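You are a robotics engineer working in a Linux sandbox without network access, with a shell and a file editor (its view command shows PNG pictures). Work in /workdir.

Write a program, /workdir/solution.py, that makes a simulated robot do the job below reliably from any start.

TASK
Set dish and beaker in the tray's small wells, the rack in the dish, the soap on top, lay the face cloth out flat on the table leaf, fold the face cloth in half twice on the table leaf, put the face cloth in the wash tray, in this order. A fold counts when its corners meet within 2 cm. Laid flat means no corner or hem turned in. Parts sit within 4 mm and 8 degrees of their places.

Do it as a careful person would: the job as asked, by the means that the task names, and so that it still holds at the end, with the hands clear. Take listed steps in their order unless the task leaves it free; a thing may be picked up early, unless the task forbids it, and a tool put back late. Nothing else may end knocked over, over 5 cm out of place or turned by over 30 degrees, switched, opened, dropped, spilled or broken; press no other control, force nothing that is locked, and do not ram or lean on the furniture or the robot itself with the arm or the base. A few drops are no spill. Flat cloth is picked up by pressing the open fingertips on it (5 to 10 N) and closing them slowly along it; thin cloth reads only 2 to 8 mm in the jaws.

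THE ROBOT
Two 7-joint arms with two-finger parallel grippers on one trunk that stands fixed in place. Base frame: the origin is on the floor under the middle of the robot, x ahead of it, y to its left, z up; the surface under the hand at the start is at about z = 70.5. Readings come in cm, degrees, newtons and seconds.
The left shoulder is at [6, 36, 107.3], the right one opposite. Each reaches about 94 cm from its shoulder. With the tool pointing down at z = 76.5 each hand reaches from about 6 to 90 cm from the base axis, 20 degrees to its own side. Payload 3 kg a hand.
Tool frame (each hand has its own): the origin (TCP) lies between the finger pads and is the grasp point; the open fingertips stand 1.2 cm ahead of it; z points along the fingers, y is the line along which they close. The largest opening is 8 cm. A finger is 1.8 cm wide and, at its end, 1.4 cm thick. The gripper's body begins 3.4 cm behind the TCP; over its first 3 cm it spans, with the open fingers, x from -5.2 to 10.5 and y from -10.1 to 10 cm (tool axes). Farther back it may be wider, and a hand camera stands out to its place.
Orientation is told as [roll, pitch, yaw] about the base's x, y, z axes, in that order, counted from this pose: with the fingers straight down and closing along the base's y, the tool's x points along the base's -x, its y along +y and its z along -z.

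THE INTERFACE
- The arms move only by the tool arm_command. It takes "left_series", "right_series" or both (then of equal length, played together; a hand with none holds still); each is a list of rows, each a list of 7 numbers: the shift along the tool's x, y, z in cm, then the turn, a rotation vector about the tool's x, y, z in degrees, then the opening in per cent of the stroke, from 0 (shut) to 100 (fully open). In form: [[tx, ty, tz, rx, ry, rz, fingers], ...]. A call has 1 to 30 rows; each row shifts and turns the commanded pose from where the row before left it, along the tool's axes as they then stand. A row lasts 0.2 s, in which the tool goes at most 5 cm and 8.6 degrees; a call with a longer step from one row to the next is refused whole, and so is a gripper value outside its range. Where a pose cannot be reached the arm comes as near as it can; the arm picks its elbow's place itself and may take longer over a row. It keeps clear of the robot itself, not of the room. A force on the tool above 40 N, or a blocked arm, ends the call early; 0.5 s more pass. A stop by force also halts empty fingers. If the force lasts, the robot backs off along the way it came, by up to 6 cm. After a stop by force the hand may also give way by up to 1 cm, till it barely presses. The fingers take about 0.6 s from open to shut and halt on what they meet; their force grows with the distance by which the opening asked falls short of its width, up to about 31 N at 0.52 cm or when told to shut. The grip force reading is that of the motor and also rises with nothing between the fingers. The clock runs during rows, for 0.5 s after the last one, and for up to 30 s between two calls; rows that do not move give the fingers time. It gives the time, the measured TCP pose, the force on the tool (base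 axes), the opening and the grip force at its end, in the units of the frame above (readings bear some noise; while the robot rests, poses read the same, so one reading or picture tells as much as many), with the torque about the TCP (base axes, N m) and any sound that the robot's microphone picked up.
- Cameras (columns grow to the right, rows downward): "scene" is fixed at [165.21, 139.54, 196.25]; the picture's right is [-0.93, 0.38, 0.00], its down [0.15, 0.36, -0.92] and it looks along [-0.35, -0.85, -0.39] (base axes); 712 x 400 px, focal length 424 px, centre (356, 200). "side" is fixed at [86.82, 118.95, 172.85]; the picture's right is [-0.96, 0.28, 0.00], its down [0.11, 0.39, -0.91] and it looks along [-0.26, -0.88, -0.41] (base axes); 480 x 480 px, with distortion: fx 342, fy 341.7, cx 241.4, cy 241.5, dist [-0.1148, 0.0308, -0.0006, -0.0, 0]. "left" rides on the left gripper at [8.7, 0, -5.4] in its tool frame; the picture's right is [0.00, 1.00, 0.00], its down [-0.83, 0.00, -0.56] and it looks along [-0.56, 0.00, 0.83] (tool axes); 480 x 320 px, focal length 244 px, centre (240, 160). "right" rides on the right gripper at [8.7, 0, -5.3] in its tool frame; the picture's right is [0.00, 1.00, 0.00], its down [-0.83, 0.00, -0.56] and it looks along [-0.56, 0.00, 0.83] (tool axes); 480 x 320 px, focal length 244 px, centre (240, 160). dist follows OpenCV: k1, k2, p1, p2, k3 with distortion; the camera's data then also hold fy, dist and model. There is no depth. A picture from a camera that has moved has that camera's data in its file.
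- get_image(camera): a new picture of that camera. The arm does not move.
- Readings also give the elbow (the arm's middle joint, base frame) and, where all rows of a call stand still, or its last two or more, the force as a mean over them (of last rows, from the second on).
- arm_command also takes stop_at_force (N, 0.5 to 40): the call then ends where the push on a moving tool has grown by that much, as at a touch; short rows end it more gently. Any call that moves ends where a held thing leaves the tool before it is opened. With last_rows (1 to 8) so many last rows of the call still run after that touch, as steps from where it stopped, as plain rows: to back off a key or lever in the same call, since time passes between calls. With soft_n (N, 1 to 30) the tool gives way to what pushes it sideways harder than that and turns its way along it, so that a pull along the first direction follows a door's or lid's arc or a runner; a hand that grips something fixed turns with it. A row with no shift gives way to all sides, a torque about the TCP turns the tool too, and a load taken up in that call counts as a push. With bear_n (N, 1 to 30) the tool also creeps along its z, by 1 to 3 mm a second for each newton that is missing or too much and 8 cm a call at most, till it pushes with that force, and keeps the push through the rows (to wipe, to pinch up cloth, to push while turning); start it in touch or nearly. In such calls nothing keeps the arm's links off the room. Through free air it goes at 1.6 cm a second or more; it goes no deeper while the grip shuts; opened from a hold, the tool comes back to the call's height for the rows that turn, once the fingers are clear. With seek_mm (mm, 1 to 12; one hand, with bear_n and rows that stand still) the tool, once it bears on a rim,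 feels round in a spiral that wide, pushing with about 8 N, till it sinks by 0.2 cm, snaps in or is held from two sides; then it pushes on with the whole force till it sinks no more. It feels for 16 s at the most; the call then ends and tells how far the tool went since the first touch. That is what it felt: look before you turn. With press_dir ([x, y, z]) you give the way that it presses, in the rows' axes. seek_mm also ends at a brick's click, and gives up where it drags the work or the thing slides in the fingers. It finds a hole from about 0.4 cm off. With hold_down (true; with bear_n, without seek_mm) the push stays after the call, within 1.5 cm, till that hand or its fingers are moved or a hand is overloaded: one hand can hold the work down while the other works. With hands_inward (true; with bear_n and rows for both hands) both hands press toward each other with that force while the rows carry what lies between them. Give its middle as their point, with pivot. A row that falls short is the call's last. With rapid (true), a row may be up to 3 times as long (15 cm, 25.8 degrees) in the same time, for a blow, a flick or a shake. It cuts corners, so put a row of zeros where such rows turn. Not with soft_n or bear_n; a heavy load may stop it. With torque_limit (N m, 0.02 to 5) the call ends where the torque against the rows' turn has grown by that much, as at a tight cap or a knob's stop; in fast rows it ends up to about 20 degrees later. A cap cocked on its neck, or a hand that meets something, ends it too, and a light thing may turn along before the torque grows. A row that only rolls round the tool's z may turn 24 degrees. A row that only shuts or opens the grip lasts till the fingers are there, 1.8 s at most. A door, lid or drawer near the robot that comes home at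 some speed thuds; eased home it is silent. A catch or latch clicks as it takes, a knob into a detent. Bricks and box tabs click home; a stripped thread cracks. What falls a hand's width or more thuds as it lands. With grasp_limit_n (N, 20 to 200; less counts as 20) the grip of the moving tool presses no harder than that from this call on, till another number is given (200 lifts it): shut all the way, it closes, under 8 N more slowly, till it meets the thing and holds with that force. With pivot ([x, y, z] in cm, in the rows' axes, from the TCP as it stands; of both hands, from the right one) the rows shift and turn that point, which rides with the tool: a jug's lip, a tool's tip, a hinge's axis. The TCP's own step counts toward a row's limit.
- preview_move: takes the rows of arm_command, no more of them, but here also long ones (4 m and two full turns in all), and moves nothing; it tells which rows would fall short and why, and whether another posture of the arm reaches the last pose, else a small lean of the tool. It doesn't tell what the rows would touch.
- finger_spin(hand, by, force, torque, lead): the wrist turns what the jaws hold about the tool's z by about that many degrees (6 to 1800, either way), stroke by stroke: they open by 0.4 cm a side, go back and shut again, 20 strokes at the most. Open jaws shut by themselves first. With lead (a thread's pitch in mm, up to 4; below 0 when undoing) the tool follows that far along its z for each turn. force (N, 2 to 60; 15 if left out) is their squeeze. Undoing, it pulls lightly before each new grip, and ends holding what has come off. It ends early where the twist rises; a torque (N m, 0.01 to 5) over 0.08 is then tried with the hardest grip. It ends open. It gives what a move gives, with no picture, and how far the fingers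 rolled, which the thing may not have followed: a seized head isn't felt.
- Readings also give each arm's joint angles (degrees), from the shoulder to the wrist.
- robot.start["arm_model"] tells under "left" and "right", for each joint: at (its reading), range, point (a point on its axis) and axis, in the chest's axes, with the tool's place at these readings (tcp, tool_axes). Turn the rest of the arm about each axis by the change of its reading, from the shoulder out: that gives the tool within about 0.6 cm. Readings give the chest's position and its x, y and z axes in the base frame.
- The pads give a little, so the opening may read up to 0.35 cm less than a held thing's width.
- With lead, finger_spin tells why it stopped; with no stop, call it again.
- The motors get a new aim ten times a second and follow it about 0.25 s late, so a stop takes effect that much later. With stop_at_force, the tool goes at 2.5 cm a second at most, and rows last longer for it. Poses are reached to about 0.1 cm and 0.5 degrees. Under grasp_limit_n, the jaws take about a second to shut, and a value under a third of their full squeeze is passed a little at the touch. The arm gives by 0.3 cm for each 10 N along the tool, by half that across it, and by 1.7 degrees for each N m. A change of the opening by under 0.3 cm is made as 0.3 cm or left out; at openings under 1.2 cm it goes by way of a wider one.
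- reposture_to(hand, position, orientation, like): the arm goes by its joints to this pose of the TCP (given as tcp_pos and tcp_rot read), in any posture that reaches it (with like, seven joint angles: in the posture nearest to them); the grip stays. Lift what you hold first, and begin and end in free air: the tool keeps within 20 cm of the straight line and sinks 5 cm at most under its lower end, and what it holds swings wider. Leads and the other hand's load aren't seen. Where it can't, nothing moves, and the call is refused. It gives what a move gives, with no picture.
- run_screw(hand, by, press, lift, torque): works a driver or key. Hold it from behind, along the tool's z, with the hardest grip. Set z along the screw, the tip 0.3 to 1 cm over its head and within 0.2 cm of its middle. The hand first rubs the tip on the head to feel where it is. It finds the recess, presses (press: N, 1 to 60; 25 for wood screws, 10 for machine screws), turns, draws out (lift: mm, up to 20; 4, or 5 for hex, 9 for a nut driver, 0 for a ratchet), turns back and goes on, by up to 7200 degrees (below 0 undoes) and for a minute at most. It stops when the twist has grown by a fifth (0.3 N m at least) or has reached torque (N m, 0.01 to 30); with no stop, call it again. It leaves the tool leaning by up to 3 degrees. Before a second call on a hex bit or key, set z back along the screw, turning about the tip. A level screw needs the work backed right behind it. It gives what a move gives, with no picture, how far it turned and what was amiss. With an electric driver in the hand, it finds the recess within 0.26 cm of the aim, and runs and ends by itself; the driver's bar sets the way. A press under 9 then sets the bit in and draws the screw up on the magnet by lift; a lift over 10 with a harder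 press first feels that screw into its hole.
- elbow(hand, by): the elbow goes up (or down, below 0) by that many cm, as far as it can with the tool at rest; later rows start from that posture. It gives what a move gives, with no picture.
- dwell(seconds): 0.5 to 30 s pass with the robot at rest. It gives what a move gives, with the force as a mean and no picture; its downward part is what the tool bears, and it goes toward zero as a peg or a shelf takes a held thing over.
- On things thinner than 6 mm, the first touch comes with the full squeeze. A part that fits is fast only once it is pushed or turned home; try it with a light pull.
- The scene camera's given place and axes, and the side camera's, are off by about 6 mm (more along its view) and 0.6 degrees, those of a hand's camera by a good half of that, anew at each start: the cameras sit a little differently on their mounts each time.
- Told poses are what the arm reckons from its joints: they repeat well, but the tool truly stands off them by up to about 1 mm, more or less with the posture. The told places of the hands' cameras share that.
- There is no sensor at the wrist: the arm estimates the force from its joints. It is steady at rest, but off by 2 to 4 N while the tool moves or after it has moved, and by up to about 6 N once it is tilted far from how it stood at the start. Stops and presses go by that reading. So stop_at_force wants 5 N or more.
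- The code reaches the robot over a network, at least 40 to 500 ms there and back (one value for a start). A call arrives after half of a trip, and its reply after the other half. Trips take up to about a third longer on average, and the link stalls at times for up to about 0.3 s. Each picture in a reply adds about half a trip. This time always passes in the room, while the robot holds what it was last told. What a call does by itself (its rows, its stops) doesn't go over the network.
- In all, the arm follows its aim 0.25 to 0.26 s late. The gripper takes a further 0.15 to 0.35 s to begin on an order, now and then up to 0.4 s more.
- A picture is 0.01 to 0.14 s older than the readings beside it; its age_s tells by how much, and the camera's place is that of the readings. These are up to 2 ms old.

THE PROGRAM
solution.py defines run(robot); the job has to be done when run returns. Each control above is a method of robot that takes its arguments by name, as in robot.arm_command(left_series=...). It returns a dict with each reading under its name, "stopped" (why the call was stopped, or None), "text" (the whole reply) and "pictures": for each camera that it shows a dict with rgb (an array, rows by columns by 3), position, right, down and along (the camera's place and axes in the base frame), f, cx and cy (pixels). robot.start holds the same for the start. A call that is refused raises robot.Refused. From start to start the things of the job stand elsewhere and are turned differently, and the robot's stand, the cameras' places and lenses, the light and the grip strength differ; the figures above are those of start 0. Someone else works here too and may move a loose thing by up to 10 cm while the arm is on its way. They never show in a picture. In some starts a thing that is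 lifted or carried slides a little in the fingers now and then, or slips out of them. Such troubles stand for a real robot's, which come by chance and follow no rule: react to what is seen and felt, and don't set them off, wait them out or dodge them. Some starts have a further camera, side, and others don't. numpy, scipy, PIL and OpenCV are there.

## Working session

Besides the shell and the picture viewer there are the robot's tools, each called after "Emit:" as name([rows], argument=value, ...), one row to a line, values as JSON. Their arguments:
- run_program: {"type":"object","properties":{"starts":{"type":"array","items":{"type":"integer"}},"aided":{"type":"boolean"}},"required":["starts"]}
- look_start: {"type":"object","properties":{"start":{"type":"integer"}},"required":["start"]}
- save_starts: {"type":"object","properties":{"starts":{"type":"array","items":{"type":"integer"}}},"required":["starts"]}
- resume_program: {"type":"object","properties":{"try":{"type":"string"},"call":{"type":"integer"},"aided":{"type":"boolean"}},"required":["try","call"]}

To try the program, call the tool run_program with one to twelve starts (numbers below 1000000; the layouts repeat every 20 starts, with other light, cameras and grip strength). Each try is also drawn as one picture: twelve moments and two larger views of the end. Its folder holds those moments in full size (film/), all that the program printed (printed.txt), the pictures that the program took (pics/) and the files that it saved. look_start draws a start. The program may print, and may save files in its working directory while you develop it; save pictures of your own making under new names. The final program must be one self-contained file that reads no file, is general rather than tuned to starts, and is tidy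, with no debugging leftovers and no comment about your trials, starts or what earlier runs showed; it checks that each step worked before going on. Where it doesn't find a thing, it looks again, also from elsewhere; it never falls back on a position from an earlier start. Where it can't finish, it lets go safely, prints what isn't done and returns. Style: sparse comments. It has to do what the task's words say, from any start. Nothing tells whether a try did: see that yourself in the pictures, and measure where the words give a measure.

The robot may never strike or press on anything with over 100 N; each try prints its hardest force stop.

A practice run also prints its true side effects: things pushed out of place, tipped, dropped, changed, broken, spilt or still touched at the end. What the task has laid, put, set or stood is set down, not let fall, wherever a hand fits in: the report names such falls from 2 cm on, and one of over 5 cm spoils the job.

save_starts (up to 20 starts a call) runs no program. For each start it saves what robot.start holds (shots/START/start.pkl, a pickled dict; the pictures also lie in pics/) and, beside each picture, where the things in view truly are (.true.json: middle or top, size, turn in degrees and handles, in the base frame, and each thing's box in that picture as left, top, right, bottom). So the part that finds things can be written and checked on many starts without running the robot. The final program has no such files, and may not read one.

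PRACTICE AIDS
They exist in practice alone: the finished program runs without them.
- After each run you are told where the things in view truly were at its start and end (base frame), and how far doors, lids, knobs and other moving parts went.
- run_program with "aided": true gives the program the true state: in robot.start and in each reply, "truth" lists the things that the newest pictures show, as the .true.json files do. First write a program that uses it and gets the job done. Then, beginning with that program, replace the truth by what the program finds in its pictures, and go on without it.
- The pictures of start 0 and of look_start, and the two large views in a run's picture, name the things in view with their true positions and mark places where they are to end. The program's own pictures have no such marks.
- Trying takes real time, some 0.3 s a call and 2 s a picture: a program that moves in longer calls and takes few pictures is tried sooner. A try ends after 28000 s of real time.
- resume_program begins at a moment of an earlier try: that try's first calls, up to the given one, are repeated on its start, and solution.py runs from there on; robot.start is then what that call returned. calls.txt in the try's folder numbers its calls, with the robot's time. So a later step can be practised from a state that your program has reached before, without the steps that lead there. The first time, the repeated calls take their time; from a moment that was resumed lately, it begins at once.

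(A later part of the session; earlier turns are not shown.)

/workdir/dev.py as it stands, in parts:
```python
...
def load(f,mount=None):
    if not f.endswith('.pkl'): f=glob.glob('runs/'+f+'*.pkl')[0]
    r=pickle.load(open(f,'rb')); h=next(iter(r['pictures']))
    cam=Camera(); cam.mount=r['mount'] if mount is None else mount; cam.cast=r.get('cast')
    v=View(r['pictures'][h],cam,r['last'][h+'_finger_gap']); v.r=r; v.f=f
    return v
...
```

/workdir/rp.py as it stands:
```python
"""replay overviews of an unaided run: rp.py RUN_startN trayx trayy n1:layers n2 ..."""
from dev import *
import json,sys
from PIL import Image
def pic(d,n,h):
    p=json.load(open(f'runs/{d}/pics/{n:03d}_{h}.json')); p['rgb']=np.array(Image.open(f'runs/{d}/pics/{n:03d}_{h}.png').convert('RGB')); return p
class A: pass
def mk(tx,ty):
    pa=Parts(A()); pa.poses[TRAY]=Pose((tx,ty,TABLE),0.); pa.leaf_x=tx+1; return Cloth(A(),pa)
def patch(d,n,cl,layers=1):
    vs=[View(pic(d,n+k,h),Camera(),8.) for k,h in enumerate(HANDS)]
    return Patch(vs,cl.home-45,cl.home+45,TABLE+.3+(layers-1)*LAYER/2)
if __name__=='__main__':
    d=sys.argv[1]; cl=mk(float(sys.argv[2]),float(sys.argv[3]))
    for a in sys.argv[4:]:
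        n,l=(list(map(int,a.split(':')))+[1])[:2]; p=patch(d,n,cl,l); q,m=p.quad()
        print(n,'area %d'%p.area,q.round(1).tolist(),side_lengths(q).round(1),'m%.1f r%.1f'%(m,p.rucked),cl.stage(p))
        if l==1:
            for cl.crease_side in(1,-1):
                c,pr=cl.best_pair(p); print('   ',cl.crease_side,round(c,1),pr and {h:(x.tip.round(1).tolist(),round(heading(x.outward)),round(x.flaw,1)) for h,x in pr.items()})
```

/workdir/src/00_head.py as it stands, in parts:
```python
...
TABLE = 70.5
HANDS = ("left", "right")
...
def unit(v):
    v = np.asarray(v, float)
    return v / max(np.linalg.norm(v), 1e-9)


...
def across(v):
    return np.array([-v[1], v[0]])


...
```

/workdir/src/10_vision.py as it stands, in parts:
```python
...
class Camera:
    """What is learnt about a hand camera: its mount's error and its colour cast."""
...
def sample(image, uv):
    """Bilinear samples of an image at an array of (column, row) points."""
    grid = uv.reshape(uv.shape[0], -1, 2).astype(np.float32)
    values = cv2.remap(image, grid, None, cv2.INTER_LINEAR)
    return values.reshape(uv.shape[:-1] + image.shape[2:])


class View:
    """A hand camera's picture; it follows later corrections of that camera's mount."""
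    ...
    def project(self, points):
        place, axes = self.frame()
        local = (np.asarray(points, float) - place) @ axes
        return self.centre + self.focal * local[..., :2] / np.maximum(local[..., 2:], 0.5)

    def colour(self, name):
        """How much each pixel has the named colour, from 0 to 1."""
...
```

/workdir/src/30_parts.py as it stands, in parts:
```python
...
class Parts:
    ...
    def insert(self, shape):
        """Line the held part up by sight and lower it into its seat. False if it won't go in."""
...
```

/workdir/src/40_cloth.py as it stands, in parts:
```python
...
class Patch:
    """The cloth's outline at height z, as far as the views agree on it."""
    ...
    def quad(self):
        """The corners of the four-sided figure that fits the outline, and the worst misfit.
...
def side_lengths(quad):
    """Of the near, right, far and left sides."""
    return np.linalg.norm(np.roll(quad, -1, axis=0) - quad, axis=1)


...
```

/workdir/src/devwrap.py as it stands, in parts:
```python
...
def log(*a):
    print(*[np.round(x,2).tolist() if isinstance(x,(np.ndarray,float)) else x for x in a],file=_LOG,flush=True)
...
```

View /tmp/a.png

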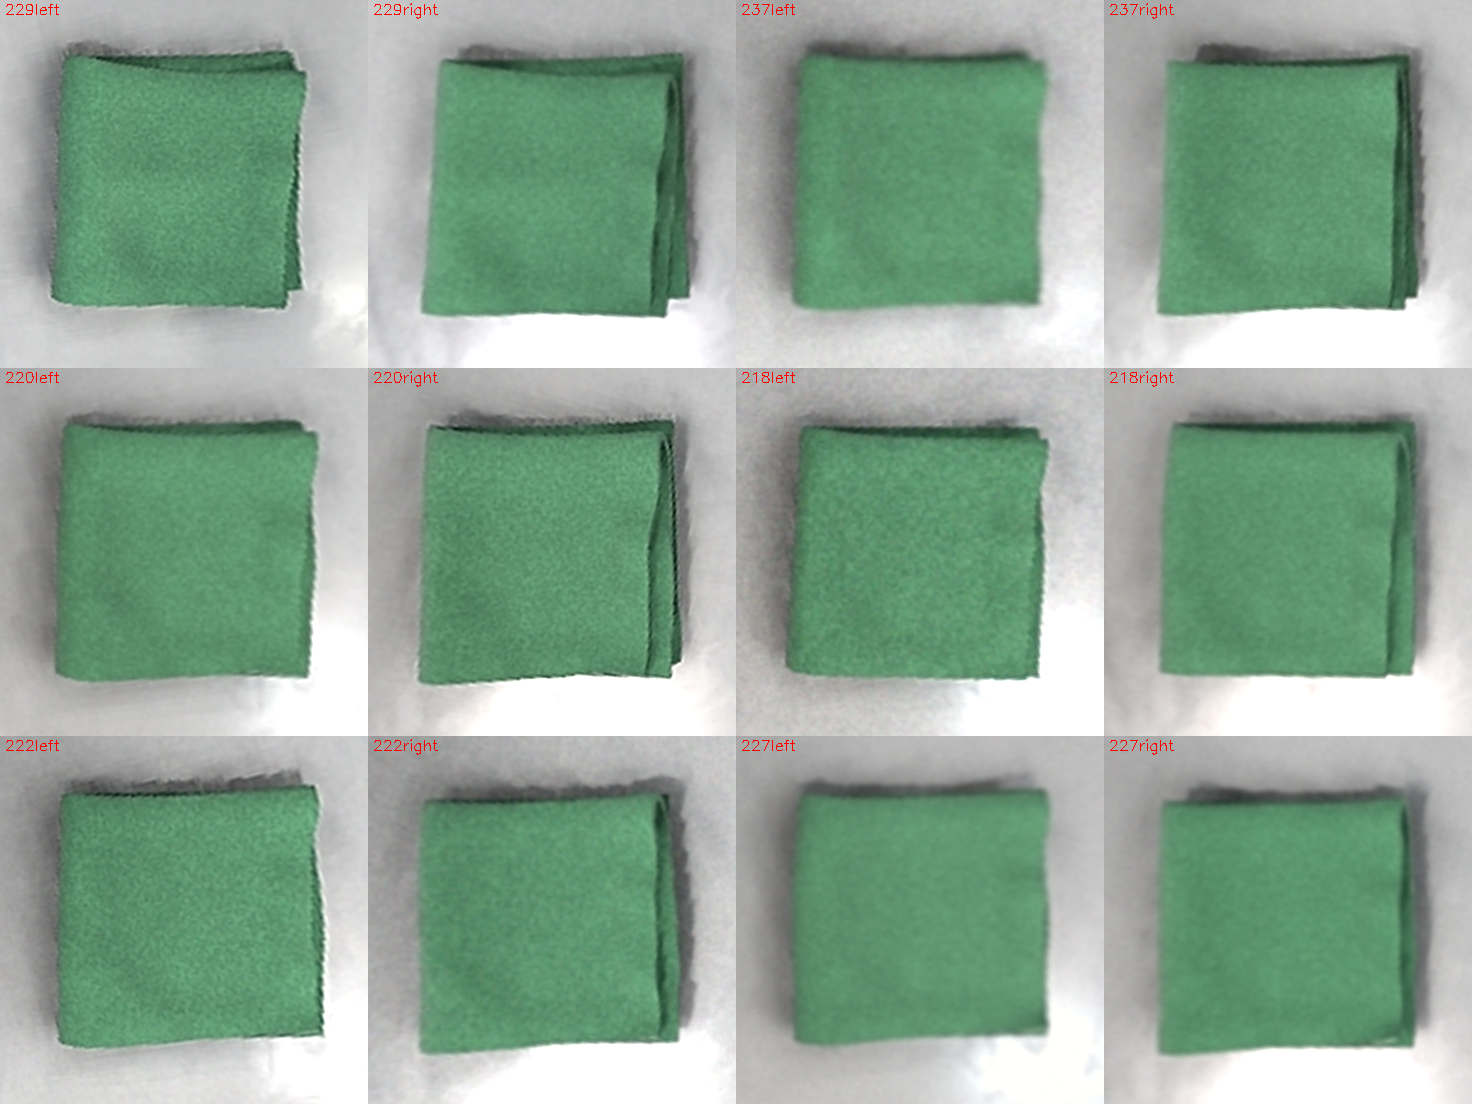

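```bash
cd /workdir; python3 ov2.py 045 046 047 052 058 059 | cut -c1-190
```

```text
052_116 D0.9>0.9 in[-0.1,-0.6] out[0.4,0.1] R[0.2,-0.7] dq1[-0.3,0.1] dq2[0.0,0.4] bot[0.0,0.3] s[15.4,14.5,14.7,15.0] a226 m0.5 r0.0 2
052_112 D0.9>1.2 in[-0.2,-0.9] out[0.0,-0.5] R[0.4,-0.8] dq1[-0.5,0.1] dq2[0.1,-0.6] bot[0.0,0.3] s[15.5,14.9,15.1,15.3] a233 m0.8 r0.0 2
047_74 D0.9>1.1 in[0.3,-0.8] out[0.6,0.1] R[0.3,-0.6] dq1[0.0,-0.1] dq2[0.2,0.5] bot[-0.2,0.3] s[15.8,14.5,14.6,15.2] a229 m0.5 r0.4 2
052_118 D1.0>1.1 in[-0.1,-0.8] out[0.5,0.0] R[0.2,-0.9] dq1[-0.4,0.0] dq2[0.1,0.1] bot[-0.1,0.2] s[15.4,14.7,14.8,14.9] a227 m0.4 r0.0 2
059_222 D1.0>0.9 in[0.0,-0.8] out[0.6,0.0] R[0.2,-0.8] dq1[-0.2,-0.2] dq2[0.0,-0.1] bot[0.0,0.0] s[15.5,14.5,14.8,15.1] a227 m0.6 r0.0 2
052_138 D1.1>1.0 in[0.2,-0.6] out[0.1,0.5] R[0.0,-0.4] dq1[-0.3,0.0] dq2[0.2,0.3] bot[0.0,0.3] s[15.4,14.8,14.8,15.1] a229 m0.5 r0.0 2
047_67 D1.1>1.1 in[-0.1,-0.8] out[0.4,0.2] R[0.0,-0.6] dq1[-0.2,0.0] dq2[0.2,0.5] bot[0.0,0.5] s[15.6,14.6,14.6,14.9] a226 m0.5 r0.0 2
052_115 D1.1>1.1 in[0.1,-0.9] out[0.6,0.1] R[0.1,-0.6] dq1[-0.1,-0.1] dq2[0.2,0.6] bot[0.0,0.4] s[15.8,14.5,14.5,15.2] a227 m0.5 r0.0 2
059_226 D1.1>1.1 in[-0.1,-0.6] out[0.4,0.4] R[0.1,-0.6] dq1[-0.1,-0.2] dq2[0.0,0.0] bot[0.0,0.0] s[15.5,14.5,14.8,15.1] a227 m0.5 r0.0 2
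059_238 D1.1>1.1 in[0.0,-0.4] out[0.6,0.3] R[0.1,-0.7] dq1[-0.1,0.0] dq2[0.2,-0.1] bot[0.0,-0.1] s[15.1,14.5,14.8,14.9] a224 m0.4 r0.0 2
047_69 D1.1>0.9 in[0.3,-0.8] out[1.0,-0.1] R[0.2,-0.9] dq1[0.0,-0.1] dq2[0.5,0.2] bot[0.0,0.2] s[15.5,14.6,14.7,15.0] a227 m0.4 r0.0 2
047_80 D1.2>1.1 in[0.6,-1.0] out[0.5,0.0] R[0.6,-0.6] dq1[0.2,-0.3] dq2[0.2,0.5] bot[0.0,0.3] s[15.9,14.6,14.8,15.0] a230 m0.6 r0.1 2
047_66 D1.2>1.2 in[0.0,-0.6] out[0.1,0.6] R[0.3,-0.5] dq1[-0.4,0.1] dq2[0.0,0.4] bot[0.0,0.5] s[15.7,14.7,14.7,15.1] a229 m0.5 r0.2 2
047_71 D1.2>1.1 in[-0.2,-0.8] out[0.1,0.4] R[-0.1,-0.5] dq1[-0.2,-0.5] dq2[0.0,0.4] bot[0.0,0.2] s[16.0,14.7,14.5,15.1] a231 m0.6 r0.0 2
052_124 D1.2>1.1 in[0.2,-1.0] out[0.5,0.2] R[0.4,-0.6] dq1[-0.1,-0.2] dq2[0.1,0.5] bot[0.0,0.5] s[15.9,14.6,14.4,15.0] a227 m0.4 r0.3 2
046_64 D1.3>0.0 in[0.8,-1.0] out[1.0,0.2] R[0.3,-0.5] dq1[0.3,-0.4] dq2[0.7,0.7] bot[0.0,0.4] s[15.8,14.9,14.6,14.9] a230 m0.6 r0.7 2
046_58 D1.3>0.0 in[0.4,-1.1] out[0.4,0.2] R[-0.1,-0.4] dq1[0.1,-0.3] dq2[0.5,0.6] bot[-0.1,0.5] s[15.9,14.8,14.7,15.1] a233 m0.5 r0.0 2
047_70 D1.3>1.1 in[0.7,-1.1] out[0.4,0.1] R[0.7,-0.7] dq1[0.1,0.0] dq2[0.1,0.3] bot[0.0,0.4] s[16.0,14.7,14.8,15.0] a231 m0.7 r0.4 2
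045_49 D1.3>1.3 in[0.3,-0.8] out[0.4,0.5] R[-0.2,-0.4] dq1[0.1,-0.3] dq2[0.5,0.4] bot[0.0,0.4] s[15.7,14.8,14.6,15.1] a230 m0.5 r1.3 2
052_121 D1.3>1.3 in[-0.1,-0.6] out[0.1,0.7] R[0.3,-0.5] dq1[-0.4,0.1] dq2[0.0,0.3] bot[0.0,0.4] s[15.5,14.8,14.5,15.2] a228 m0.5 r1.0 2
059_214 D1.3>1.2 in[0.7,-0.7] out[0.6,0.5] R[0.3,-0.8] dq1[0.2,-0.2] dq2[0.2,0.0] bot[-0.1,0.0] s[15.6,14.4,14.9,14.7] a226 m0.4 r2.3 2
052_133 D1.3>1.2 in[0.7,-0.7] out[0.4,0.6] R[0.5,-0.3] dq1[0.2,-0.2] dq2[0.3,0.3] bot[0.0,0.2] s[15.7,14.7,14.8,15.0] a231 m0.6 r0.3 2
045_41 D1.4>1.2 in[0.4,-1.3] out[0.7,-0.2] R[0.3,-0.9] dq1[0.3,-0.4] dq2[0.5,0.3] bot[-0.2,0.1] s[15.9,14.7,14.7,15.0] a229 m0.5 r0.1 2
052_114 D1.4>1.0 in[0.8,-1.1] out[0.8,-0.3] R[0.7,-0.8] dq1[0.2,-0.4] dq2[0.4,0.2] bot[0.0,0.3] s[16.0,14.7,14.9,15.1] a233 m0.8 r0.0 2
045_52 D1.4>1.4 in[0.2,-0.9] out[0.6,0.4] R[-0.1,-0.5] dq1[0.1,-0.4] dq2[0.3,0.3] bot[-0.1,0.2] s[15.7,14.6,14.7,15.1] a229 m0.5 r0.8 2
046_55 D1.4>0.0 in[0.7,-1.2] out[1.1,0.0] R[0.1,-0.3] dq1[0.2,-0.7] dq2[0.8,0.6] bot[0.0,0.3] s[15.9,14.9,14.5,15.0] a230 m0.6 r0.2 2
046_65 D1.4>0.0 in[0.1,-0.9] out[0.2,0.5] R[0.2,0.0] dq1[-0.1,-0.7] dq2[0.2,0.6] bot[0.0,0.5] s[15.5,14.7,14.2,15.2] a227 m0.6 r0.6 2
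059_218 D1.4>1.4 in[0.2,-0.3] out[0.0,1.1] R[0.1,-0.3] dq1[-0.2,0.5] dq2[0.1,0.5] bot[-0.1,0.4] s[15.3,14.6,14.6,15.0] a226 m0.5 r0.1 2
045_46 D1.4>1.3 in[0.0,-0.9] out[0.2,0.5] R[-0.3,-0.3] dq1[0.2,-0.4] dq2[0.0,0.5] bot[0.0,0.4] s[15.8,14.6,14.7,15.2] a229 m0.5 r0.8 2
058_237 D1.4>1.3 in[-0.2,1.3] out[0.0,-0.1] R[-0.1,0.6] dq1[-0.6,-0.2] dq2[0.1,0.0] bot[-0.2,0.0] s[15.6,14.8,14.7,15.1] a230 m0.6 r2.2 2
059_212 D1.4>1.2 in[1.1,-0.9] out[0.5,0.3] R[1.0,-0.7] dq1[0.3,-0.5] dq2[0.2,-0.2] bot[0.0,-0.1] s[16.1,14.6,14.7,15.1] a232 m0.8 r2.1 2
045_42 D1.4>1.4 in[0.0,-0.9] out[0.3,0.5] R[-0.2,-0.3] dq1[0.1,-0.4] dq2[0.2,0.6] bot[0.0,0.4] s[15.7,14.5,14.7,15.1] a229 m0.6 r0.6 2
047_72 D1.4>1.3 in[-0.2,-1.1] out[0.1,0.3] R[-0.1,-0.5] dq1[-0.1,-0.7] dq2[0.1,0.1] bot[0.0,0.2] s[16.1,14.8,14.5,15.2] a231 m0.5 r2.4 2
059_229 D1.5>0.0 in[0.0,-1.4] out[0.0,0.1] R[0.1,-0.5] dq1[-0.3,-1.4] dq2[0.1,-0.5] bot[-0.1,0.0] s[16.4,14.8,14.6,15.1] a234 m0.5 r2.7 N
059_229 D1.5>0.0 in[0.0,-1.4] out[0.0,0.1] R[0.1,-0.5] dq1[-0.3,-1.4] dq2[0.2,-0.5] bot[-0.1,0.0] s[16.4,14.9,14.6,15.1] a234 m0.6 r2.6 N
059_229 D1.5>0.0 in[0.0,-1.4] out[0.0,0.1] R[0.1,-0.5] dq1[-0.3,-1.5] dq2[0.1,-0.5] bot[-0.1,0.0] s[16.5,14.8,14.6,15.3] a236 m0.6 r2.4 N
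059_229 D1.5>0.0 in[0.0,-1.4] out[0.0,0.1] R[0.1,-0.5] dq1[-0.4,-1.4] dq2[0.2,-0.4] bot[-0.1,0.0] s[16.3,15.0,14.4,15.4] a236 m0.7 r3.3 N
045_47 D1.5>1.4 in[0.2,-1.1] out[0.4,0.4] R[-0.3,-0.2] dq1[0.1,-0.6] dq2[0.2,0.5] bot[-0.1,0.4] s[15.7,14.6,14.6,15.1] a228 m0.5 r0.2 2
046_57 D1.5>0.0 in[0.6,-1.1] out[0.8,0.4] R[0.0,-0.3] dq1[0.2,-0.8] dq2[0.4,0.5] bot[-0.1,0.3] s[15.8,14.9,14.6,15.0] a230 m0.6 r2.0 2
046_54 D1.6>0.0 in[1.2,-1.0] out[0.8,0.2] R[1.1,-0.6] dq1[0.4,-0.2] dq2[0.7,0.3] bot[0.0,0.1] s[16.0,15.2,14.5,14.8] a232 m0.8 r0.2 2
046_73 D1.6>0.0 in[1.1,-0.7] out[0.1,0.5] R[0.7,-0.3] dq1[0.1,-0.2] dq2[0.2,0.4] bot[0.0,0.3] s[15.8,14.8,14.6,15.2] a231 m0.9 r0.2 2
047_61 D1.6>1.5 in[-0.2,-0.9] out[0.0,0.7] R[-0.3,-0.7] dq1[0.1,-0.4] dq2[0.2,0.0] bot[0.0,0.0] s[15.7,14.7,14.8,14.9] a229 m0.5 r2.2 2
052_119 D1.6>1.3 in[0.6,-1.5] out[0.0,-0.9] R[0.7,-0.6] dq1[-0.1,-1.1] dq2[0.2,-1.5] bot[0.0,0.0] s[15.7,14.9,15.3,15.3] a236 m0.8 r0.0 2
059_237 D1.7>0.0 in[0.2,-0.6] out[0.0,1.0] R[0.5,-0.6] dq1[-0.4,-0.3] dq2[0.0,0.1] bot[0.0,0.0] s[15.7,14.7,14.8,15.0] a231 m0.5 r2.6 N
059_237 D1.7>0.0 in[0.2,-0.6] out[0.0,1.0] R[0.5,-0.6] dq1[-0.5,-0.3] dq2[-0.1,0.0] bot[0.0,0.0] s[15.7,14.7,14.9,15.1] a232 m0.6 r2.7 N
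059_237 D1.7>0.0 in[0.2,-0.6] out[0.0,1.0] R[0.5,-0.6] dq1[-0.5,-0.4] dq2[-0.1,0.1] bot[0.0,0.0] s[15.8,14.7,14.8,15.1] a232 m0.6 r2.6 N
059_237 D1.7>0.0 in[0.2,-0.6] out[0.0,1.0] R[0.5,-0.6] dq1[-0.6,-0.2] dq2[0.0,0.1] bot[0.0,0.0] s[15.5,14.9,14.6,15.2] a231 m0.5 r3.2 N
047_62 D1.7>1.6 in[-0.1,-0.8] out[0.1,0.9] R[0.3,-0.3] dq1[-0.3,-1.0] dq2[0.1,-0.1] bot[0.0,-0.1] s[16.1,14.8,14.6,15.0] a232 m0.5 r2.5 2
052_117 D1.7>0.0 in[-0.1,-1.0] out[-0.3,0.7] R[-0.2,-0.4] dq1[-0.3,-1.2] dq2[0.1,-0.3] bot[0.0,-0.1] s[16.0,14.9,14.5,15.2] a232 m0.7 r3.9 N
052_117 D1.7>0.0 in[-0.1,-1.0] out[-0.3,0.7] R[-0.2,-0.4] dq1[-0.3,-1.3] dq2[0.1,-0.3] bot[0.0,-0.1] s[16.2,14.9,14.5,15.1] a232 m0.7 r3.9 N
052_117 D1.7>0.0 in[-0.1,-1.0] out[-0.3,0.7] R[-0.2,-0.4] dq1[-0.3,-1.3] dq2[0.1,-0.3] bot[0.0,-0.1] s[16.2,14.9,14.5,15.1] a233 m0.7 r3.9 N
052_117 D1.7>0.0 in[-0.1,-1.0] out[-0.3,0.7] R[-0.2,-0.4] dq1[-0.6,-1.1] dq2[0.1,-0.2] bot[0.0,-0.1] s[15.8,15.2,14.2,15.4] a231 m0.7 r3.8 N
047_75 D1.8>2.0 in[-0.5,-1.7] out[0.0,-0.2] R[0.2,-0.4] dq1[-0.6,-1.2] dq2[0.2,-0.5] bot[-0.1,0.3] s[16.2,15.1,14.9,15.1] a238 m0.9 r1.6 2
052_113 D1.8>1.4 in[0.4,-0.9] out[0.9,0.8] R[0.3,-0.5] dq1[0.0,-0.5] dq2[0.2,0.4] bot[-0.1,0.3] s[16.0,14.5,14.7,14.7] a227 m0.4 r0.7 2
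052_117 D1.8>0.0 in[0.6,-0.8] out[0.7,1.0] R[0.0,-0.2] dq1[0.2,-0.2] dq2[0.4,0.3] bot[0.0,0.2] s[15.6,14.7,14.5,15.1] a227 m0.5 r6.7 N
052_117 D1.8>0.0 in[0.6,-0.8] out[0.7,1.0] R[0.0,-0.2] dq1[0.3,-0.3] dq2[0.3,0.1] bot[0.0,0.2] s[15.9,14.5,14.8,14.8] a228 m0.5 r6.4 N
052_117 D1.8>0.0 in[0.6,-0.8] out[0.7,1.0] R[0.0,-0.2] dq1[0.3,-0.4] dq2[0.3,0.2] bot[0.0,0.2] s[15.9,14.5,14.7,14.8] a227 m0.5 r5.6 N
052_117 D1.8>0.0 in[0.6,-0.8] out[0.7,1.0] R[0.0,-0.2] dq1[0.4,-0.3] dq2[0.3,0.1] bot[0.0,0.2] s[15.8,14.4,14.8,14.8] a227 m0.5 r6.0 N
045_50 D1.8>1.7 in[0.9,-1.6] out[0.7,-0.5] R[0.3,-0.2] dq1[0.4,-1.3] dq2[0.7,-0.3] bot[0.0,0.3] s[15.7,14.7,14.6,15.0] a229 m0.5 r0.0 2
059_230 D1.9>1.7 in[1.5,-1.1] out[1.2,-0.2] R[0.8,-0.8] dq1[0.4,-0.5] dq2[1.3,0.1] bot[0.0,0.0] s[15.8,15.6,15.0,14.8] a236 m0.9 r0.4 2
052_112 D1.9>0.0 in[0.2,-1.9] out[0.1,-0.1] R[0.0,-0.5] dq1[-0.1,-1.6] dq2[0.2,-0.8] bot[0.0,0.0] s[16.6,14.7,15.0,15.3] a238 m0.8 r3.9 N
052_112 D1.9>0.0 in[0.2,-1.9] out[0.1,-0.1] R[0.0,-0.5] dq1[-0.2,-1.7] dq2[0.2,-0.6] bot[0.0,0.0] s[16.5,14.9,14.7,15.5] a238 m0.8 r4.7 N
052_112 D1.9>0.0 in[0.2,-1.9] out[0.1,-0.1] R[0.0,-0.5] dq1[0.0,-1.6] dq2[0.2,-0.7] bot[0.0,0.0] s[16.6,14.7,14.9,15.3] a238 m0.8 r4.3 N
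052_112 D1.9>0.0 in[0.2,-1.9] out[0.1,-0.1] R[0.0,-0.5] dq1[0.0,-1.7] dq2[0.1,-0.7] bot[0.0,0.0] s[16.7,14.6,14.9,15.3] a238 m0.8 r4.3 N
047_76 D1.9>1.6 in[-0.4,-1.9] out[0.1,-1.2] R[0.3,-0.7] dq1[-0.6,-1.5] dq2[0.0,-2.1] bot[0.0,0.0] s[15.6,14.9,15.6,15.2] a238 m0.7 r0.0 2
045_45 D2.0>1.7 in[1.4,-1.3] out[1.3,-0.2] R[1.5,-1.3] dq1[-0.3,0.1] dq2[0.7,0.2] bot[0.0,0.1] s[15.7,15.3,14.7,14.5] a230 m0.9 r0.4 2
046_63 D2.0>0.0 in[1.8,-0.6] out[0.6,1.0] R[1.1,-0.2] dq1[0.3,-0.1] dq2[0.5,0.5] bot[-0.1,0.3] s[15.5,15.2,14.8,15.0] a232 m0.8 r1.3 2
045_43 D2.1>2.3 in[0.8,-1.9] out[0.2,0.0] R[0.7,-0.7] dq1[-0.3,-0.9] dq2[-0.2,-0.1] bot[0.0,0.3] s[16.5,14.8,14.3,14.9] a231 m0.8 r2.0 2
059_216 D2.1>0.0 in[0.2,-2.1] out[0.4,-0.3] R[0.3,-0.3] dq1[-0.2,-2.0] dq2[0.0,-1.2] bot[0.0,0.0] s[16.6,14.6,15.0,15.0] a238 m0.7 r2.9 N
059_216 D2.1>0.0 in[0.2,-2.1] out[0.4,-0.3] R[0.3,-0.3] dq1[0.0,-1.9] dq2[-0.1,-1.3] bot[0.0,0.0] s[16.6,14.3,15.3,14.9] a237 m0.7 r2.9 N
059_216 D2.1>0.0 in[0.2,-2.1] out[0.4,-0.3] R[0.3,-0.3] dq1[0.0,-1.9] dq2[-0.1,-1.4] bot[0.0,0.0] s[16.6,14.3,15.4,14.9] a237 m0.7 r2.5 N
059_216 D2.1>0.0 in[0.2,-2.1] out[0.4,-0.3] R[0.3,-0.3] dq1[0.0,-2.0] dq2[-0.1,-1.4] bot[0.0,0.0] s[16.7,14.3,15.4,15.0] a237 m0.7 r2.4 N
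045_48 D3.2>0.0 in[2.0,-2.5] out[1.1,-0.6] R[0.7,-1.0] dq1[-0.1,-1.3] dq2[0.9,-0.5] bot[0.0,0.1] s[16.6,15.6,14.7,15.0] a240 m1.4 r4.2 N
045_48 D3.2>0.0 in[2.0,-2.5] out[1.1,-0.6] R[0.7,-1.0] dq1[0.1,-1.3] dq2[0.8,-0.6] bot[0.0,0.1] s[16.8,15.3,14.9,14.7] a239 m1.4 r4.0 N
045_48 D3.2>0.0 in[2.0,-2.5] out[1.1,-0.6] R[0.7,-1.0] dq1[0.1,-1.3] dq2[0.8,-0.6] bot[0.0,0.1] s[16.8,15.3,14.9,14.7] a239 m1.5 r3.7 N
045_48 D3.2>0.0 in[2.0,-2.5] out[1.1,-0.6] R[0.7,-1.0] dq1[0.1,-1.3] dq2[0.8,-0.6] bot[0.0,0.1] s[16.8,15.3,14.9,14.8] a239 m1.4 r4.0 N
059_227 D6.7>0.0 in[3.0,-6.0] out[2.1,-4.7] R[0.1,-0.7] dq1[1.4,-5.3] dq2[1.2,-3.2] bot[0.0,0.0] s[17.7,14.3,16.0,14.9] a247 m1.6 r0.0 N
059_227 D6.7>0.0 in[3.0,-6.0] out[2.1,-4.7] R[0.1,-0.7] dq1[1.4,-5.3] dq2[1.2,-3.2] bot[0.0,0.0] s[17.8,14.3,16.0,14.9] a247 m1.6 r0.1 N
047_76 D8.8>0.0 in[-0.4,5.9] out[0.5,8.1] R[0.4,-0.7] dq1[-0.5,0.0] dq2[0.0,0.0] bot[0.0,0.0] s[14.2,14.8,13.5,15.3] a211 m0.7 r20.2 N
058_237 D12.3>0.0 in[4.5,11.4] out[0.0,-0.1] R[-0.1,0.6] dq1[0.1,-0.2] dq2[0.2,0.1] bot[-0.1,0.0] s[15.6,14.2,14.6,15.0] a225 m0.5 r29.0 N
```

```bash
cd /workdir; cat > q3.py <<'E'
from rp import *
import os,re,ast
Qf=lambda l:np.array(ast.literal_eval(re.search(r'area \d+ (\[\[.*?\]\])',l).group(1)))
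T=lambda l:np.array(ast.literal_eval(l.split('TRUE')[1].strip())[0])
S=[]
for d in sorted(sum([glob.glob('runs/'+a+'*') for a in ('045','046','047','052','058','059')],[])):
    L=open(d+'/log.txt').read().split('\n'); h=None; looks=[]; first=True
    for l in L:
        m=re.match(r'look (\d+)',l)
        if m: looks.append(int(m[1]))
        if not l.startswith('## overview'): continue
        if 'stage 1' in l: h=l
        elif h and 200<int(l.split()[4])<250 and 'stage 3' not in l:
            c=T(l); D=np.linalg.norm(c[:,None,:2]-c[:,:2],axis=2).max()
            fs=[glob.glob(d+'/L%03d*.pkl'%k) for k in looks[-2:]]
            if all(fs) and D<4: S.append((d[5:],[load(f[0]) for f in fs],Qf(l),c[np.argsort(c[:,2])],D))
            h=None
for d,(n,q) in pickle.load(open('/tmp/q2.pkl','rb')).items():
    if side_lengths(q).max()<18: S.append((d,[View(pic(d,n+k,h),Camera(),8.) for k,h in enumerate(HANDS)],q,None,0))
for s in S:
    for v in s[1]: v.r=None; v.maps={}
pickle.dump([(d,[v.__dict__ for v in vs],q,c,D) for d,vs,q,c,D in S],open('/tmp/q3.pkl','wb')); print(len(S))
E
python3 q3.py
cat > /tmp/c.py <<'E'
import sys; sys.path.insert(0,'/workdir')
from rp import *
def mkv(dd):
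    v=View.__new__(View); v.__dict__.update(dd); return v
rows=[];ims=[]
for d,vs,q,c,D in pickle.load(open('/tmp/q3.pkl','rb')):
    v=mkv(vs[1])
    way=unit(q[2]-q[1]); out=-across(way)
    al=np.arange(1.2,4.3,.2); off=np.arange(-4,2,.1)
    P=q[1]+al[:,None,None]*way+off[None,:,None]*out
    uv=v.project(np.dstack([P,np.full(P.shape[:2],TABLE+.9)]))
    g=sample(v.colour('green'),uv).mean(0); light=np.log(sample(v.smooth[...,1],uv)).mean(0)
    edge=off[np.nonzero(g>.5)[0][-1]]
    ref=np.median(light[:12]); k=np.nonzero(light<ref-.13)[0]
    top=off[k[0]] if len(k) else edge
    top=min(top,edge)
    rows.append((edge-top,d,'edge %.1f top %.1f'%(edge,top),'D%.1f'%D, '' if c is None else 'true %.1f'%(c[3,1]-c[:3,1].min())))
for r in sorted(rows): print('%.1f'%r[0],*r[1:])
E
python3 /tmp/c.py
```

```text
86
0.9 057_start227 edge -0.1 top -1.0 D0.0 
1.0 052_start112 edge -0.2 top -1.2 D0.9 true 0.4
1.0 052_start119 edge 0.0 top -1.0 D1.6 true 0.6
1.0 057_start226 edge -0.1 top -1.1 D0.0 
1.0 057_start230 edge -0.1 top -1.1 D0.0 
1.2 047_start69 edge -0.1 top -1.3 D1.1 true 0.8
1.2 048_start111 edge 0.0 top -1.2 D0.0 
1.2 052_start118 edge -0.1 top -1.3 D1.0 true 0.9
1.2 053_start216 edge 0.0 top -1.2 D0.0 
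1.2 059_start222 edge -0.1 top -1.3 D1.0 true 0.8
1.2 059_start230 edge -0.1 top -1.3 D1.9 true 0.9
1.2 059_start238 edge 0.0 top -1.2 D1.1 true 1.0
1.3 052_start114 edge -0.1 top -1.4 D1.4 true 0.8
1.3 052_start115 edge -0.1 top -1.4 D1.1 true 1.0
1.3 052_start116 edge -0.1 top -1.4 D0.9 true 0.8
1.3 057_start222 edge -0.2 top -1.5 D0.0 
1.3 057_start231 edge -0.1 top -1.4 D0.0 
1.3 059_start226 edge -0.1 top -1.4 D1.1 true 1.0
1.4 045_start41 edge -0.1 top -1.5 D1.4 true 1.1
1.4 046_start54 edge -0.1 top -1.5 D1.6 true 1.2
1.4 052_start138 edge -0.1 top -1.5 D1.1 true 1.1
1.4 053_start217 edge -0.2 top -1.6 D0.0 
1.4 057_start238 edge -0.1 top -1.5 D0.0 
1.5 057_start237 edge 0.1 top -1.4 D0.0 
1.5 046_start55 edge -0.1 top -1.6 D1.4 true 1.2
1.5 046_start73 edge -0.1 top -1.6 D1.6 true 1.2
1.5 047_start67 edge -0.1 top -1.6 D1.1 true 1.0
1.5 047_start71 edge -0.2 top -1.7 D1.2 true 1.2
1.5 047_start80 edge -0.1 top -1.6 D1.2 true 1.0
1.5 048_start106 edge -0.1 top -1.6 D0.0 
1.5 053_start204 edge -0.1 top -1.6 D0.0 
1.5 059_start218 edge -0.1 top -1.6 D1.4 true 1.4
1.6 048_start105 edge 0.1 top -1.5 D0.0 
1.6 045_start45 edge -0.1 top -1.7 D2.0 true 1.1
1.6 045_start50 edge 0.0 top -1.6 D1.8 true 1.1
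1.6 046_start58 edge -0.1 top -1.7 D1.3 true 1.3
1.6 046_start65 edge -0.2 top -1.8 D1.4 true 1.4
1.6 047_start66 edge -0.1 top -1.7 D1.2 true 1.2
1.6 047_start70 edge -0.1 top -1.7 D1.3 true 1.2
1.6 048_start103 edge -0.1 top -1.7 D0.0 
1.6 048_start108 edge -0.1 top -1.7 D0.0 
1.6 052_start124 edge -0.1 top -1.7 D1.2 true 1.2
1.6 052_start133 edge 0.0 top -1.6 D1.3 true 1.3
1.6 053_start213 edge -0.1 top -1.7 D0.0 
1.6 053_start218 edge 0.0 top -1.6 D0.0 
1.6 053_start219 edge -0.2 top -1.8 D0.0 
1.6 057_start225 edge -0.1 top -1.7 D0.0 
1.7 057_start223 edge 0.1 top -1.6 D0.0 
1.7 045_start46 edge -0.1 top -1.8 D1.4 true 1.4
1.7 045_start47 edge -0.1 top -1.8 D1.5 true 1.5
1.7 045_start49 edge -0.1 top -1.8 D1.3 true 1.3
1.7 045_start52 edge -0.1 top -1.8 D1.4 true 1.3
1.7 046_start64 edge -0.1 top -1.8 D1.3 true 1.2
1.7 047_start74 edge -0.1 top -1.8 D0.9 true 0.9
1.7 048_start107 edge -0.1 top -1.8 D0.0 
1.7 048_start110 edge -0.1 top -1.8 D0.0 
1.7 052_start121 edge -0.1 top -1.8 D1.3 true 1.3
1.7 053_start214 edge -0.1 top -1.8 D0.0 
1.8 053_start201 edge 0.1 top -1.7 D0.0 
1.8 045_start42 edge 0.0 top -1.8 D1.4 true 1.4
1.8 046_start63 edge 0.0 top -1.8 D2.0 true 1.6
1.8 048_start100 edge -0.1 top -1.9 D0.0 
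1.8 048_start109 edge -0.1 top -1.9 D0.0 
1.8 052_start113 edge -0.1 top -1.9 D1.8 true 1.7
1.8 053_start208 edge -0.1 top -1.9 D0.0 
1.8 053_start212 edge 0.0 top -1.8 D0.0 
1.8 059_start212 edge -0.1 top -1.9 D1.4 true 1.2
1.9 046_start57 edge -0.1 top -2.0 D1.5 true 1.5
1.9 047_start61 edge -0.1 top -2.0 D1.6 true 1.6
1.9 047_start75 edge -0.2 top -2.1 D1.8 true 1.5
1.9 048_start101 edge -0.1 top -2.0 D0.0 
1.9 053_start211 edge 0.0 top -1.9 D0.0 
1.9 057_start220 edge -0.1 top -2.0 D0.0 
1.9 059_start214 edge -0.1 top -2.0 D1.3 true 1.3
2.0 047_start62 edge -0.2 top -2.2 D1.7 true 1.7
2.0 047_start72 edge -0.2 top -2.2 D1.4 true 1.4
2.0 059_start229 edge -0.1 top -2.1 D1.5 true 1.5
2.1 059_start216 edge -0.1 top -2.2 D2.1 true 1.8
2.2 052_start112 edge 0.0 top -2.2 D1.9 true 1.8
2.2 052_start117 edge -0.2 top -2.4 D1.7 true 1.7
2.2 059_start237 edge -0.1 top -2.3 D1.7 true 1.6
2.2 057_start229 edge 0.7 top -1.5 D0.0 
2.3 045_start48 edge 0.1 top -2.2 D3.2 true 1.9
2.3 048_start102 edge 0.1 top -2.2 D0.0 
2.3 052_start117 edge -0.1 top -2.4 D1.8 true 1.8
2.4 045_start43 edge 0.0 top -2.4 D2.1 true 1.9
```

```bash
cd /workdir; cat > /tmp/c.py <<'E'
import sys; sys.path.insert(0,'/workdir')
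from rp import *
def mkv(dd):
    v=View.__new__(View); v.__dict__.update(dd); return v
rows=[]
known={'057_start229':2.73,'057_start220':2.01,'057_start237':2.12,'053_start218':1.98}
for d,vs,q,c,D in pickle.load(open('/tmp/q3.pkl','rb')):
    vs=[mkv(x) for x in vs]; v=vs[1]
    p=Patch(vs,q.mean(0)-14,q.mean(0)+14,TABLE+.9); q,m=p.quad()
    way=unit(q[2]-q[1]); out=-across(way)
    al=np.linspace(1.2,4.2,16); off=np.arange(-4,2,.1)
    P=q[1]+al[:,None,None]*way+off[None,:,None]*out
    uv=v.project(np.dstack([P,np.full(P.shape[:2],TABLE+.9)]))
    g=sample(v.colour('green'),uv).mean(0)>.5; light=np.log(sample(v.smooth[...,1],uv)).mean(0)
    sh=light<np.median(light[:12])-.13
    step=.1*(g&np.logical_or.accumulate(sh)).sum()
    s=side_lengths(q)
    rows.append((d,D or known.get(d,0),step,*s,m,p.rucked,p.area,*( (np.ptp(c[:,0]),np.ptp(c[:,1])) if c is not None else (0,0))))
pickle.dump(rows,open('/tmp/rows.pkl','wb'))
R=np.array([r[1:] for r in rows]); k=R[:,-1]>0
for name,col in (('x',-2),('y',-1)):
    for F in ([1],[3],[1,2],[3,6],[3,5],[1,2,4],[1,2,3,4,5,6]):
        A=np.c_[R[k][:,F],np.ones(k.sum())]; w=np.linalg.lstsq(A,R[k,col],rcond=None)[0]; print(name,F,w.round(2),'sd %.2f of %.2f'%((A@w-R[k,col]).std(),R[k,col].std()))
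E
python3 /tmp/c.py
```

```text
x [1] [-0.    0.69] sd 0.39 of 0.39
x [3] [  0.95 -13.34] sd 0.31 of 0.39
x [1, 2] [-0.23  0.32 -3.96] sd 0.38 of 0.39
x [3, 6] [ 0.51  0.81 -7.37] sd 0.29 of 0.39
x [3, 5] [ 0.81 -1.06  4.77] sd 0.26 of 0.39
x [1, 2, 4] [-0.19  0.28  0.22 -6.77] sd 0.38 of 0.39
x [1, 2, 3, 4, 5, 6] [-0.15 -0.26  0.06 -0.17 -1.19  1.48 23.69] sd 0.21 of 0.39
y [1] [ 0.81 -0.08] sd 0.19 of 0.34
y [3] [ 0.28 -2.75] sd 0.33 of 0.34
y [1, 2] [ 0.65  0.23 -3.48] sd 0.18 of 0.34
y [3, 6] [-0.31  1.08  5.27] sd 0.29 of 0.34
y [3, 5] [ 0.24 -0.25  1.44] sd 0.33 of 0.34
y [1, 2, 4] [ 0.72  0.18  0.36 -8.05] sd 0.17 of 0.34
y [1, 2, 3, 4, 5, 6] [ 0.74  0.11  0.13  0.33  0.01  0.12 -8.77] sd 0.16 of 0.34
```

```bash
cd /workdir; cat > /tmp/d.py <<'E'
import pickle,numpy as np
rows=pickle.load(open('/tmp/rows.pkl','rb'))
out=[]
for d,D,step,n,r,f,l,m,ru,a,x,y in rows:
    ex=0.55+max(r-l+0.3,0)*1.0; ey=0.8*step-0.05
    out.append((np.hypot(ex,ey),'%s D%.2f step %.1f n%.1f r%.1f f%.1f l%.1f m%.1f ru%.1f | true x%.1f y%.1f'%(d,D,step,n,r,f,l,m,ru,x,y)))
for e,s in sorted(out)[-42:]: print('%.2f'%e,s)
print([s for e,s in sorted(out)[:-42] if float(s.split()[1][1:])>1.7])
E
python3 /tmp/d.py
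```

```text
1.49 045_start49 D1.30 step 1.8 n15.7 r14.8 f14.7 l15.1 m0.5 ru1.3 | true x0.6 y1.3
1.49 048_start110 D0.00 step 1.8 n15.5 r14.5 f14.3 l14.8 m0.5 ru0.9 | true x0.0 y0.0
1.49 052_start121 D1.32 step 1.8 n15.6 r14.7 f14.5 l15.2 m0.5 ru1.1 | true x0.4 y1.3
1.49 053_start213 D0.00 step 1.8 n15.9 r14.9 f14.8 l15.2 m0.8 ru0.1 | true x0.0 y0.0
1.49 053_start214 D0.00 step 1.8 n15.9 r14.6 f14.7 l14.9 m0.8 ru0.9 | true x0.0 y0.0
1.49 059_start212 D1.42 step 1.8 n16.2 r14.7 f14.8 l15.1 m0.8 ru2.0 | true x1.1 y1.2
1.51 053_start219 D0.00 step 1.8 n15.7 r14.9 f14.6 l15.1 m0.4 ru0.6 | true x0.0 y0.0
1.51 048_start107 D0.00 step 1.8 n15.3 r14.5 f13.9 l14.8 m0.6 ru0.8 | true x0.0 y0.0
1.52 057_start223 D0.00 step 1.8 n15.7 r14.9 f14.8 l15.1 m0.8 ru0.1 | true x0.0 y0.0
1.55 048_start109 D0.00 step 1.8 n14.6 r14.5 f14.1 l14.6 m0.4 ru1.1 | true x0.0 y0.0
1.55 053_start208 D0.00 step 1.8 n15.1 r14.7 f14.4 l14.9 m0.6 ru0.2 | true x0.0 y0.0
1.57 045_start52 D1.36 step 1.9 n15.8 r14.6 f14.7 l15.0 m0.5 ru1.2 | true x0.7 y1.3
1.57 053_start212 D0.00 step 1.8 n15.6 r14.8 f14.7 l14.9 m0.5 ru0.5 | true x0.0 y0.0
1.57 048_start100 D0.00 step 1.9 n15.6 r14.9 f14.8 l15.2 m0.6 ru1.4 | true x0.0 y0.0
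1.59 052_start113 D1.77 step 1.9 n16.0 r14.5 f14.7 l14.7 m0.4 ru0.8 | true x0.9 y1.7
1.61 059_start214 D1.33 step 1.9 n15.6 r14.5 f14.9 l14.7 m0.4 ru2.1 | true x0.7 y1.3
1.62 053_start201 D0.00 step 1.9 n15.9 r14.5 f14.7 l14.7 m0.5 ru0.6 | true x0.0 y0.0
1.63 053_start211 D0.00 step 1.9 n15.9 r14.7 f14.9 l14.8 m0.5 ru0.6 | true x0.0 y0.0
1.64 057_start220 D2.01 step 2.0 n15.3 r14.9 f14.4 l15.4 m0.6 ru1.7 | true x0.0 y0.0
1.65 046_start54 D1.56 step 1.5 n16.0 r15.2 f14.5 l14.9 m0.9 ru0.2 | true x1.2 y1.2
1.66 053_start218 D1.98 step 1.7 n15.3 r15.2 f14.6 l15.0 m0.5 ru0.0 | true x0.0 y0.0
1.67 046_start57 D1.51 step 1.9 n15.8 r14.9 f14.7 l15.0 m0.6 ru2.0 | true x0.8 y1.5
1.69 057_start231 D0.00 step 1.4 n15.9 r15.1 f14.8 l14.6 m0.7 ru0.0 | true x0.0 y0.0
1.69 047_start61 D1.61 step 2.0 n15.8 r14.7 f14.8 l14.9 m0.5 ru2.1 | true x0.3 y1.6
1.70 046_start64 D1.28 step 1.8 n15.8 r15.0 f14.6 l14.9 m0.6 ru0.7 | true x1.0 y1.2
1.72 047_start72 D1.43 step 2.1 n16.1 r14.7 f14.5 l15.1 m0.5 ru2.2 | true x0.3 y1.4
1.72 059_start229 D1.50 step 2.1 n16.5 r14.8 f14.6 l15.2 m0.6 ru2.5 | true x0.1 y1.5
1.73 048_start101 D0.00 step 1.9 n15.6 r14.5 f14.6 l14.5 m0.5 ru1.5 | true x0.0 y0.0
1.77 047_start75 D1.77 step 2.0 n16.1 r15.1 f15.0 l15.1 m0.9 ru1.1 | true x0.7 y1.7
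1.78 046_start63 D2.00 step 1.9 n15.6 r15.2 f14.8 l15.1 m0.8 ru1.2 | true x1.8 y1.6
1.80 047_start62 D1.71 step 2.2 n16.2 r14.8 f14.5 l15.1 m0.6 ru2.3 | true x0.4 y1.7
1.82 052_start117 D1.71 step 2.2 n16.1 r15.0 f14.5 l15.2 m0.7 ru3.7 | true x0.3 y1.7
1.87 052_start112 D1.91 step 2.3 n16.6 r14.7 f15.0 l15.3 m0.8 ru4.2 | true x0.2 y1.9
1.87 059_start216 D2.11 step 2.3 n16.7 r14.4 f15.3 l14.9 m0.7 ru2.4 | true x0.4 y2.1
1.87 059_start237 D1.68 step 2.3 n15.8 r14.8 f14.8 l15.1 m0.6 ru2.7 | true x0.5 y1.6
1.95 048_start102 D0.00 step 2.4 n16.4 r14.4 f15.2 l14.9 m0.5 ru1.4 | true x0.0 y0.0
2.03 052_start117 D1.80 step 2.5 n15.9 r14.5 f14.7 l14.8 m0.5 ru5.6 | true x0.7 y1.8
2.05 059_start230 D1.86 step 1.3 n15.8 r15.7 f14.9 l14.7 m1.0 ru0.3 | true x1.5 y1.1
2.05 045_start43 D2.06 step 2.5 n16.7 r14.8 f14.2 l15.0 m0.9 ru2.1 | true x0.8 y1.9
2.14 045_start45 D1.98 step 1.7 n15.8 r15.4 f14.7 l14.5 m0.9 ru0.4 | true x1.5 y1.3
2.19 057_start229 D2.73 step 2.3 n15.0 r15.3 f14.5 l14.9 m0.8 ru0.1 | true x0.0 y0.0
2.44 045_start48 D3.20 step 2.5 n16.8 r15.3 f14.9 l14.7 m1.5 ru3.6 | true x2.0 y2.5
['057_start237 D2.12 step 1.6 n15.0 r14.8 f14.5 l15.2 m0.5 ru0.0 | true x0.0 y0.0', '045_start50 D1.84 step 1.6 n15.7 r14.8 f14.6 l15.0 m0.5 ru0.0 | true x0.9 y1.6']
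```

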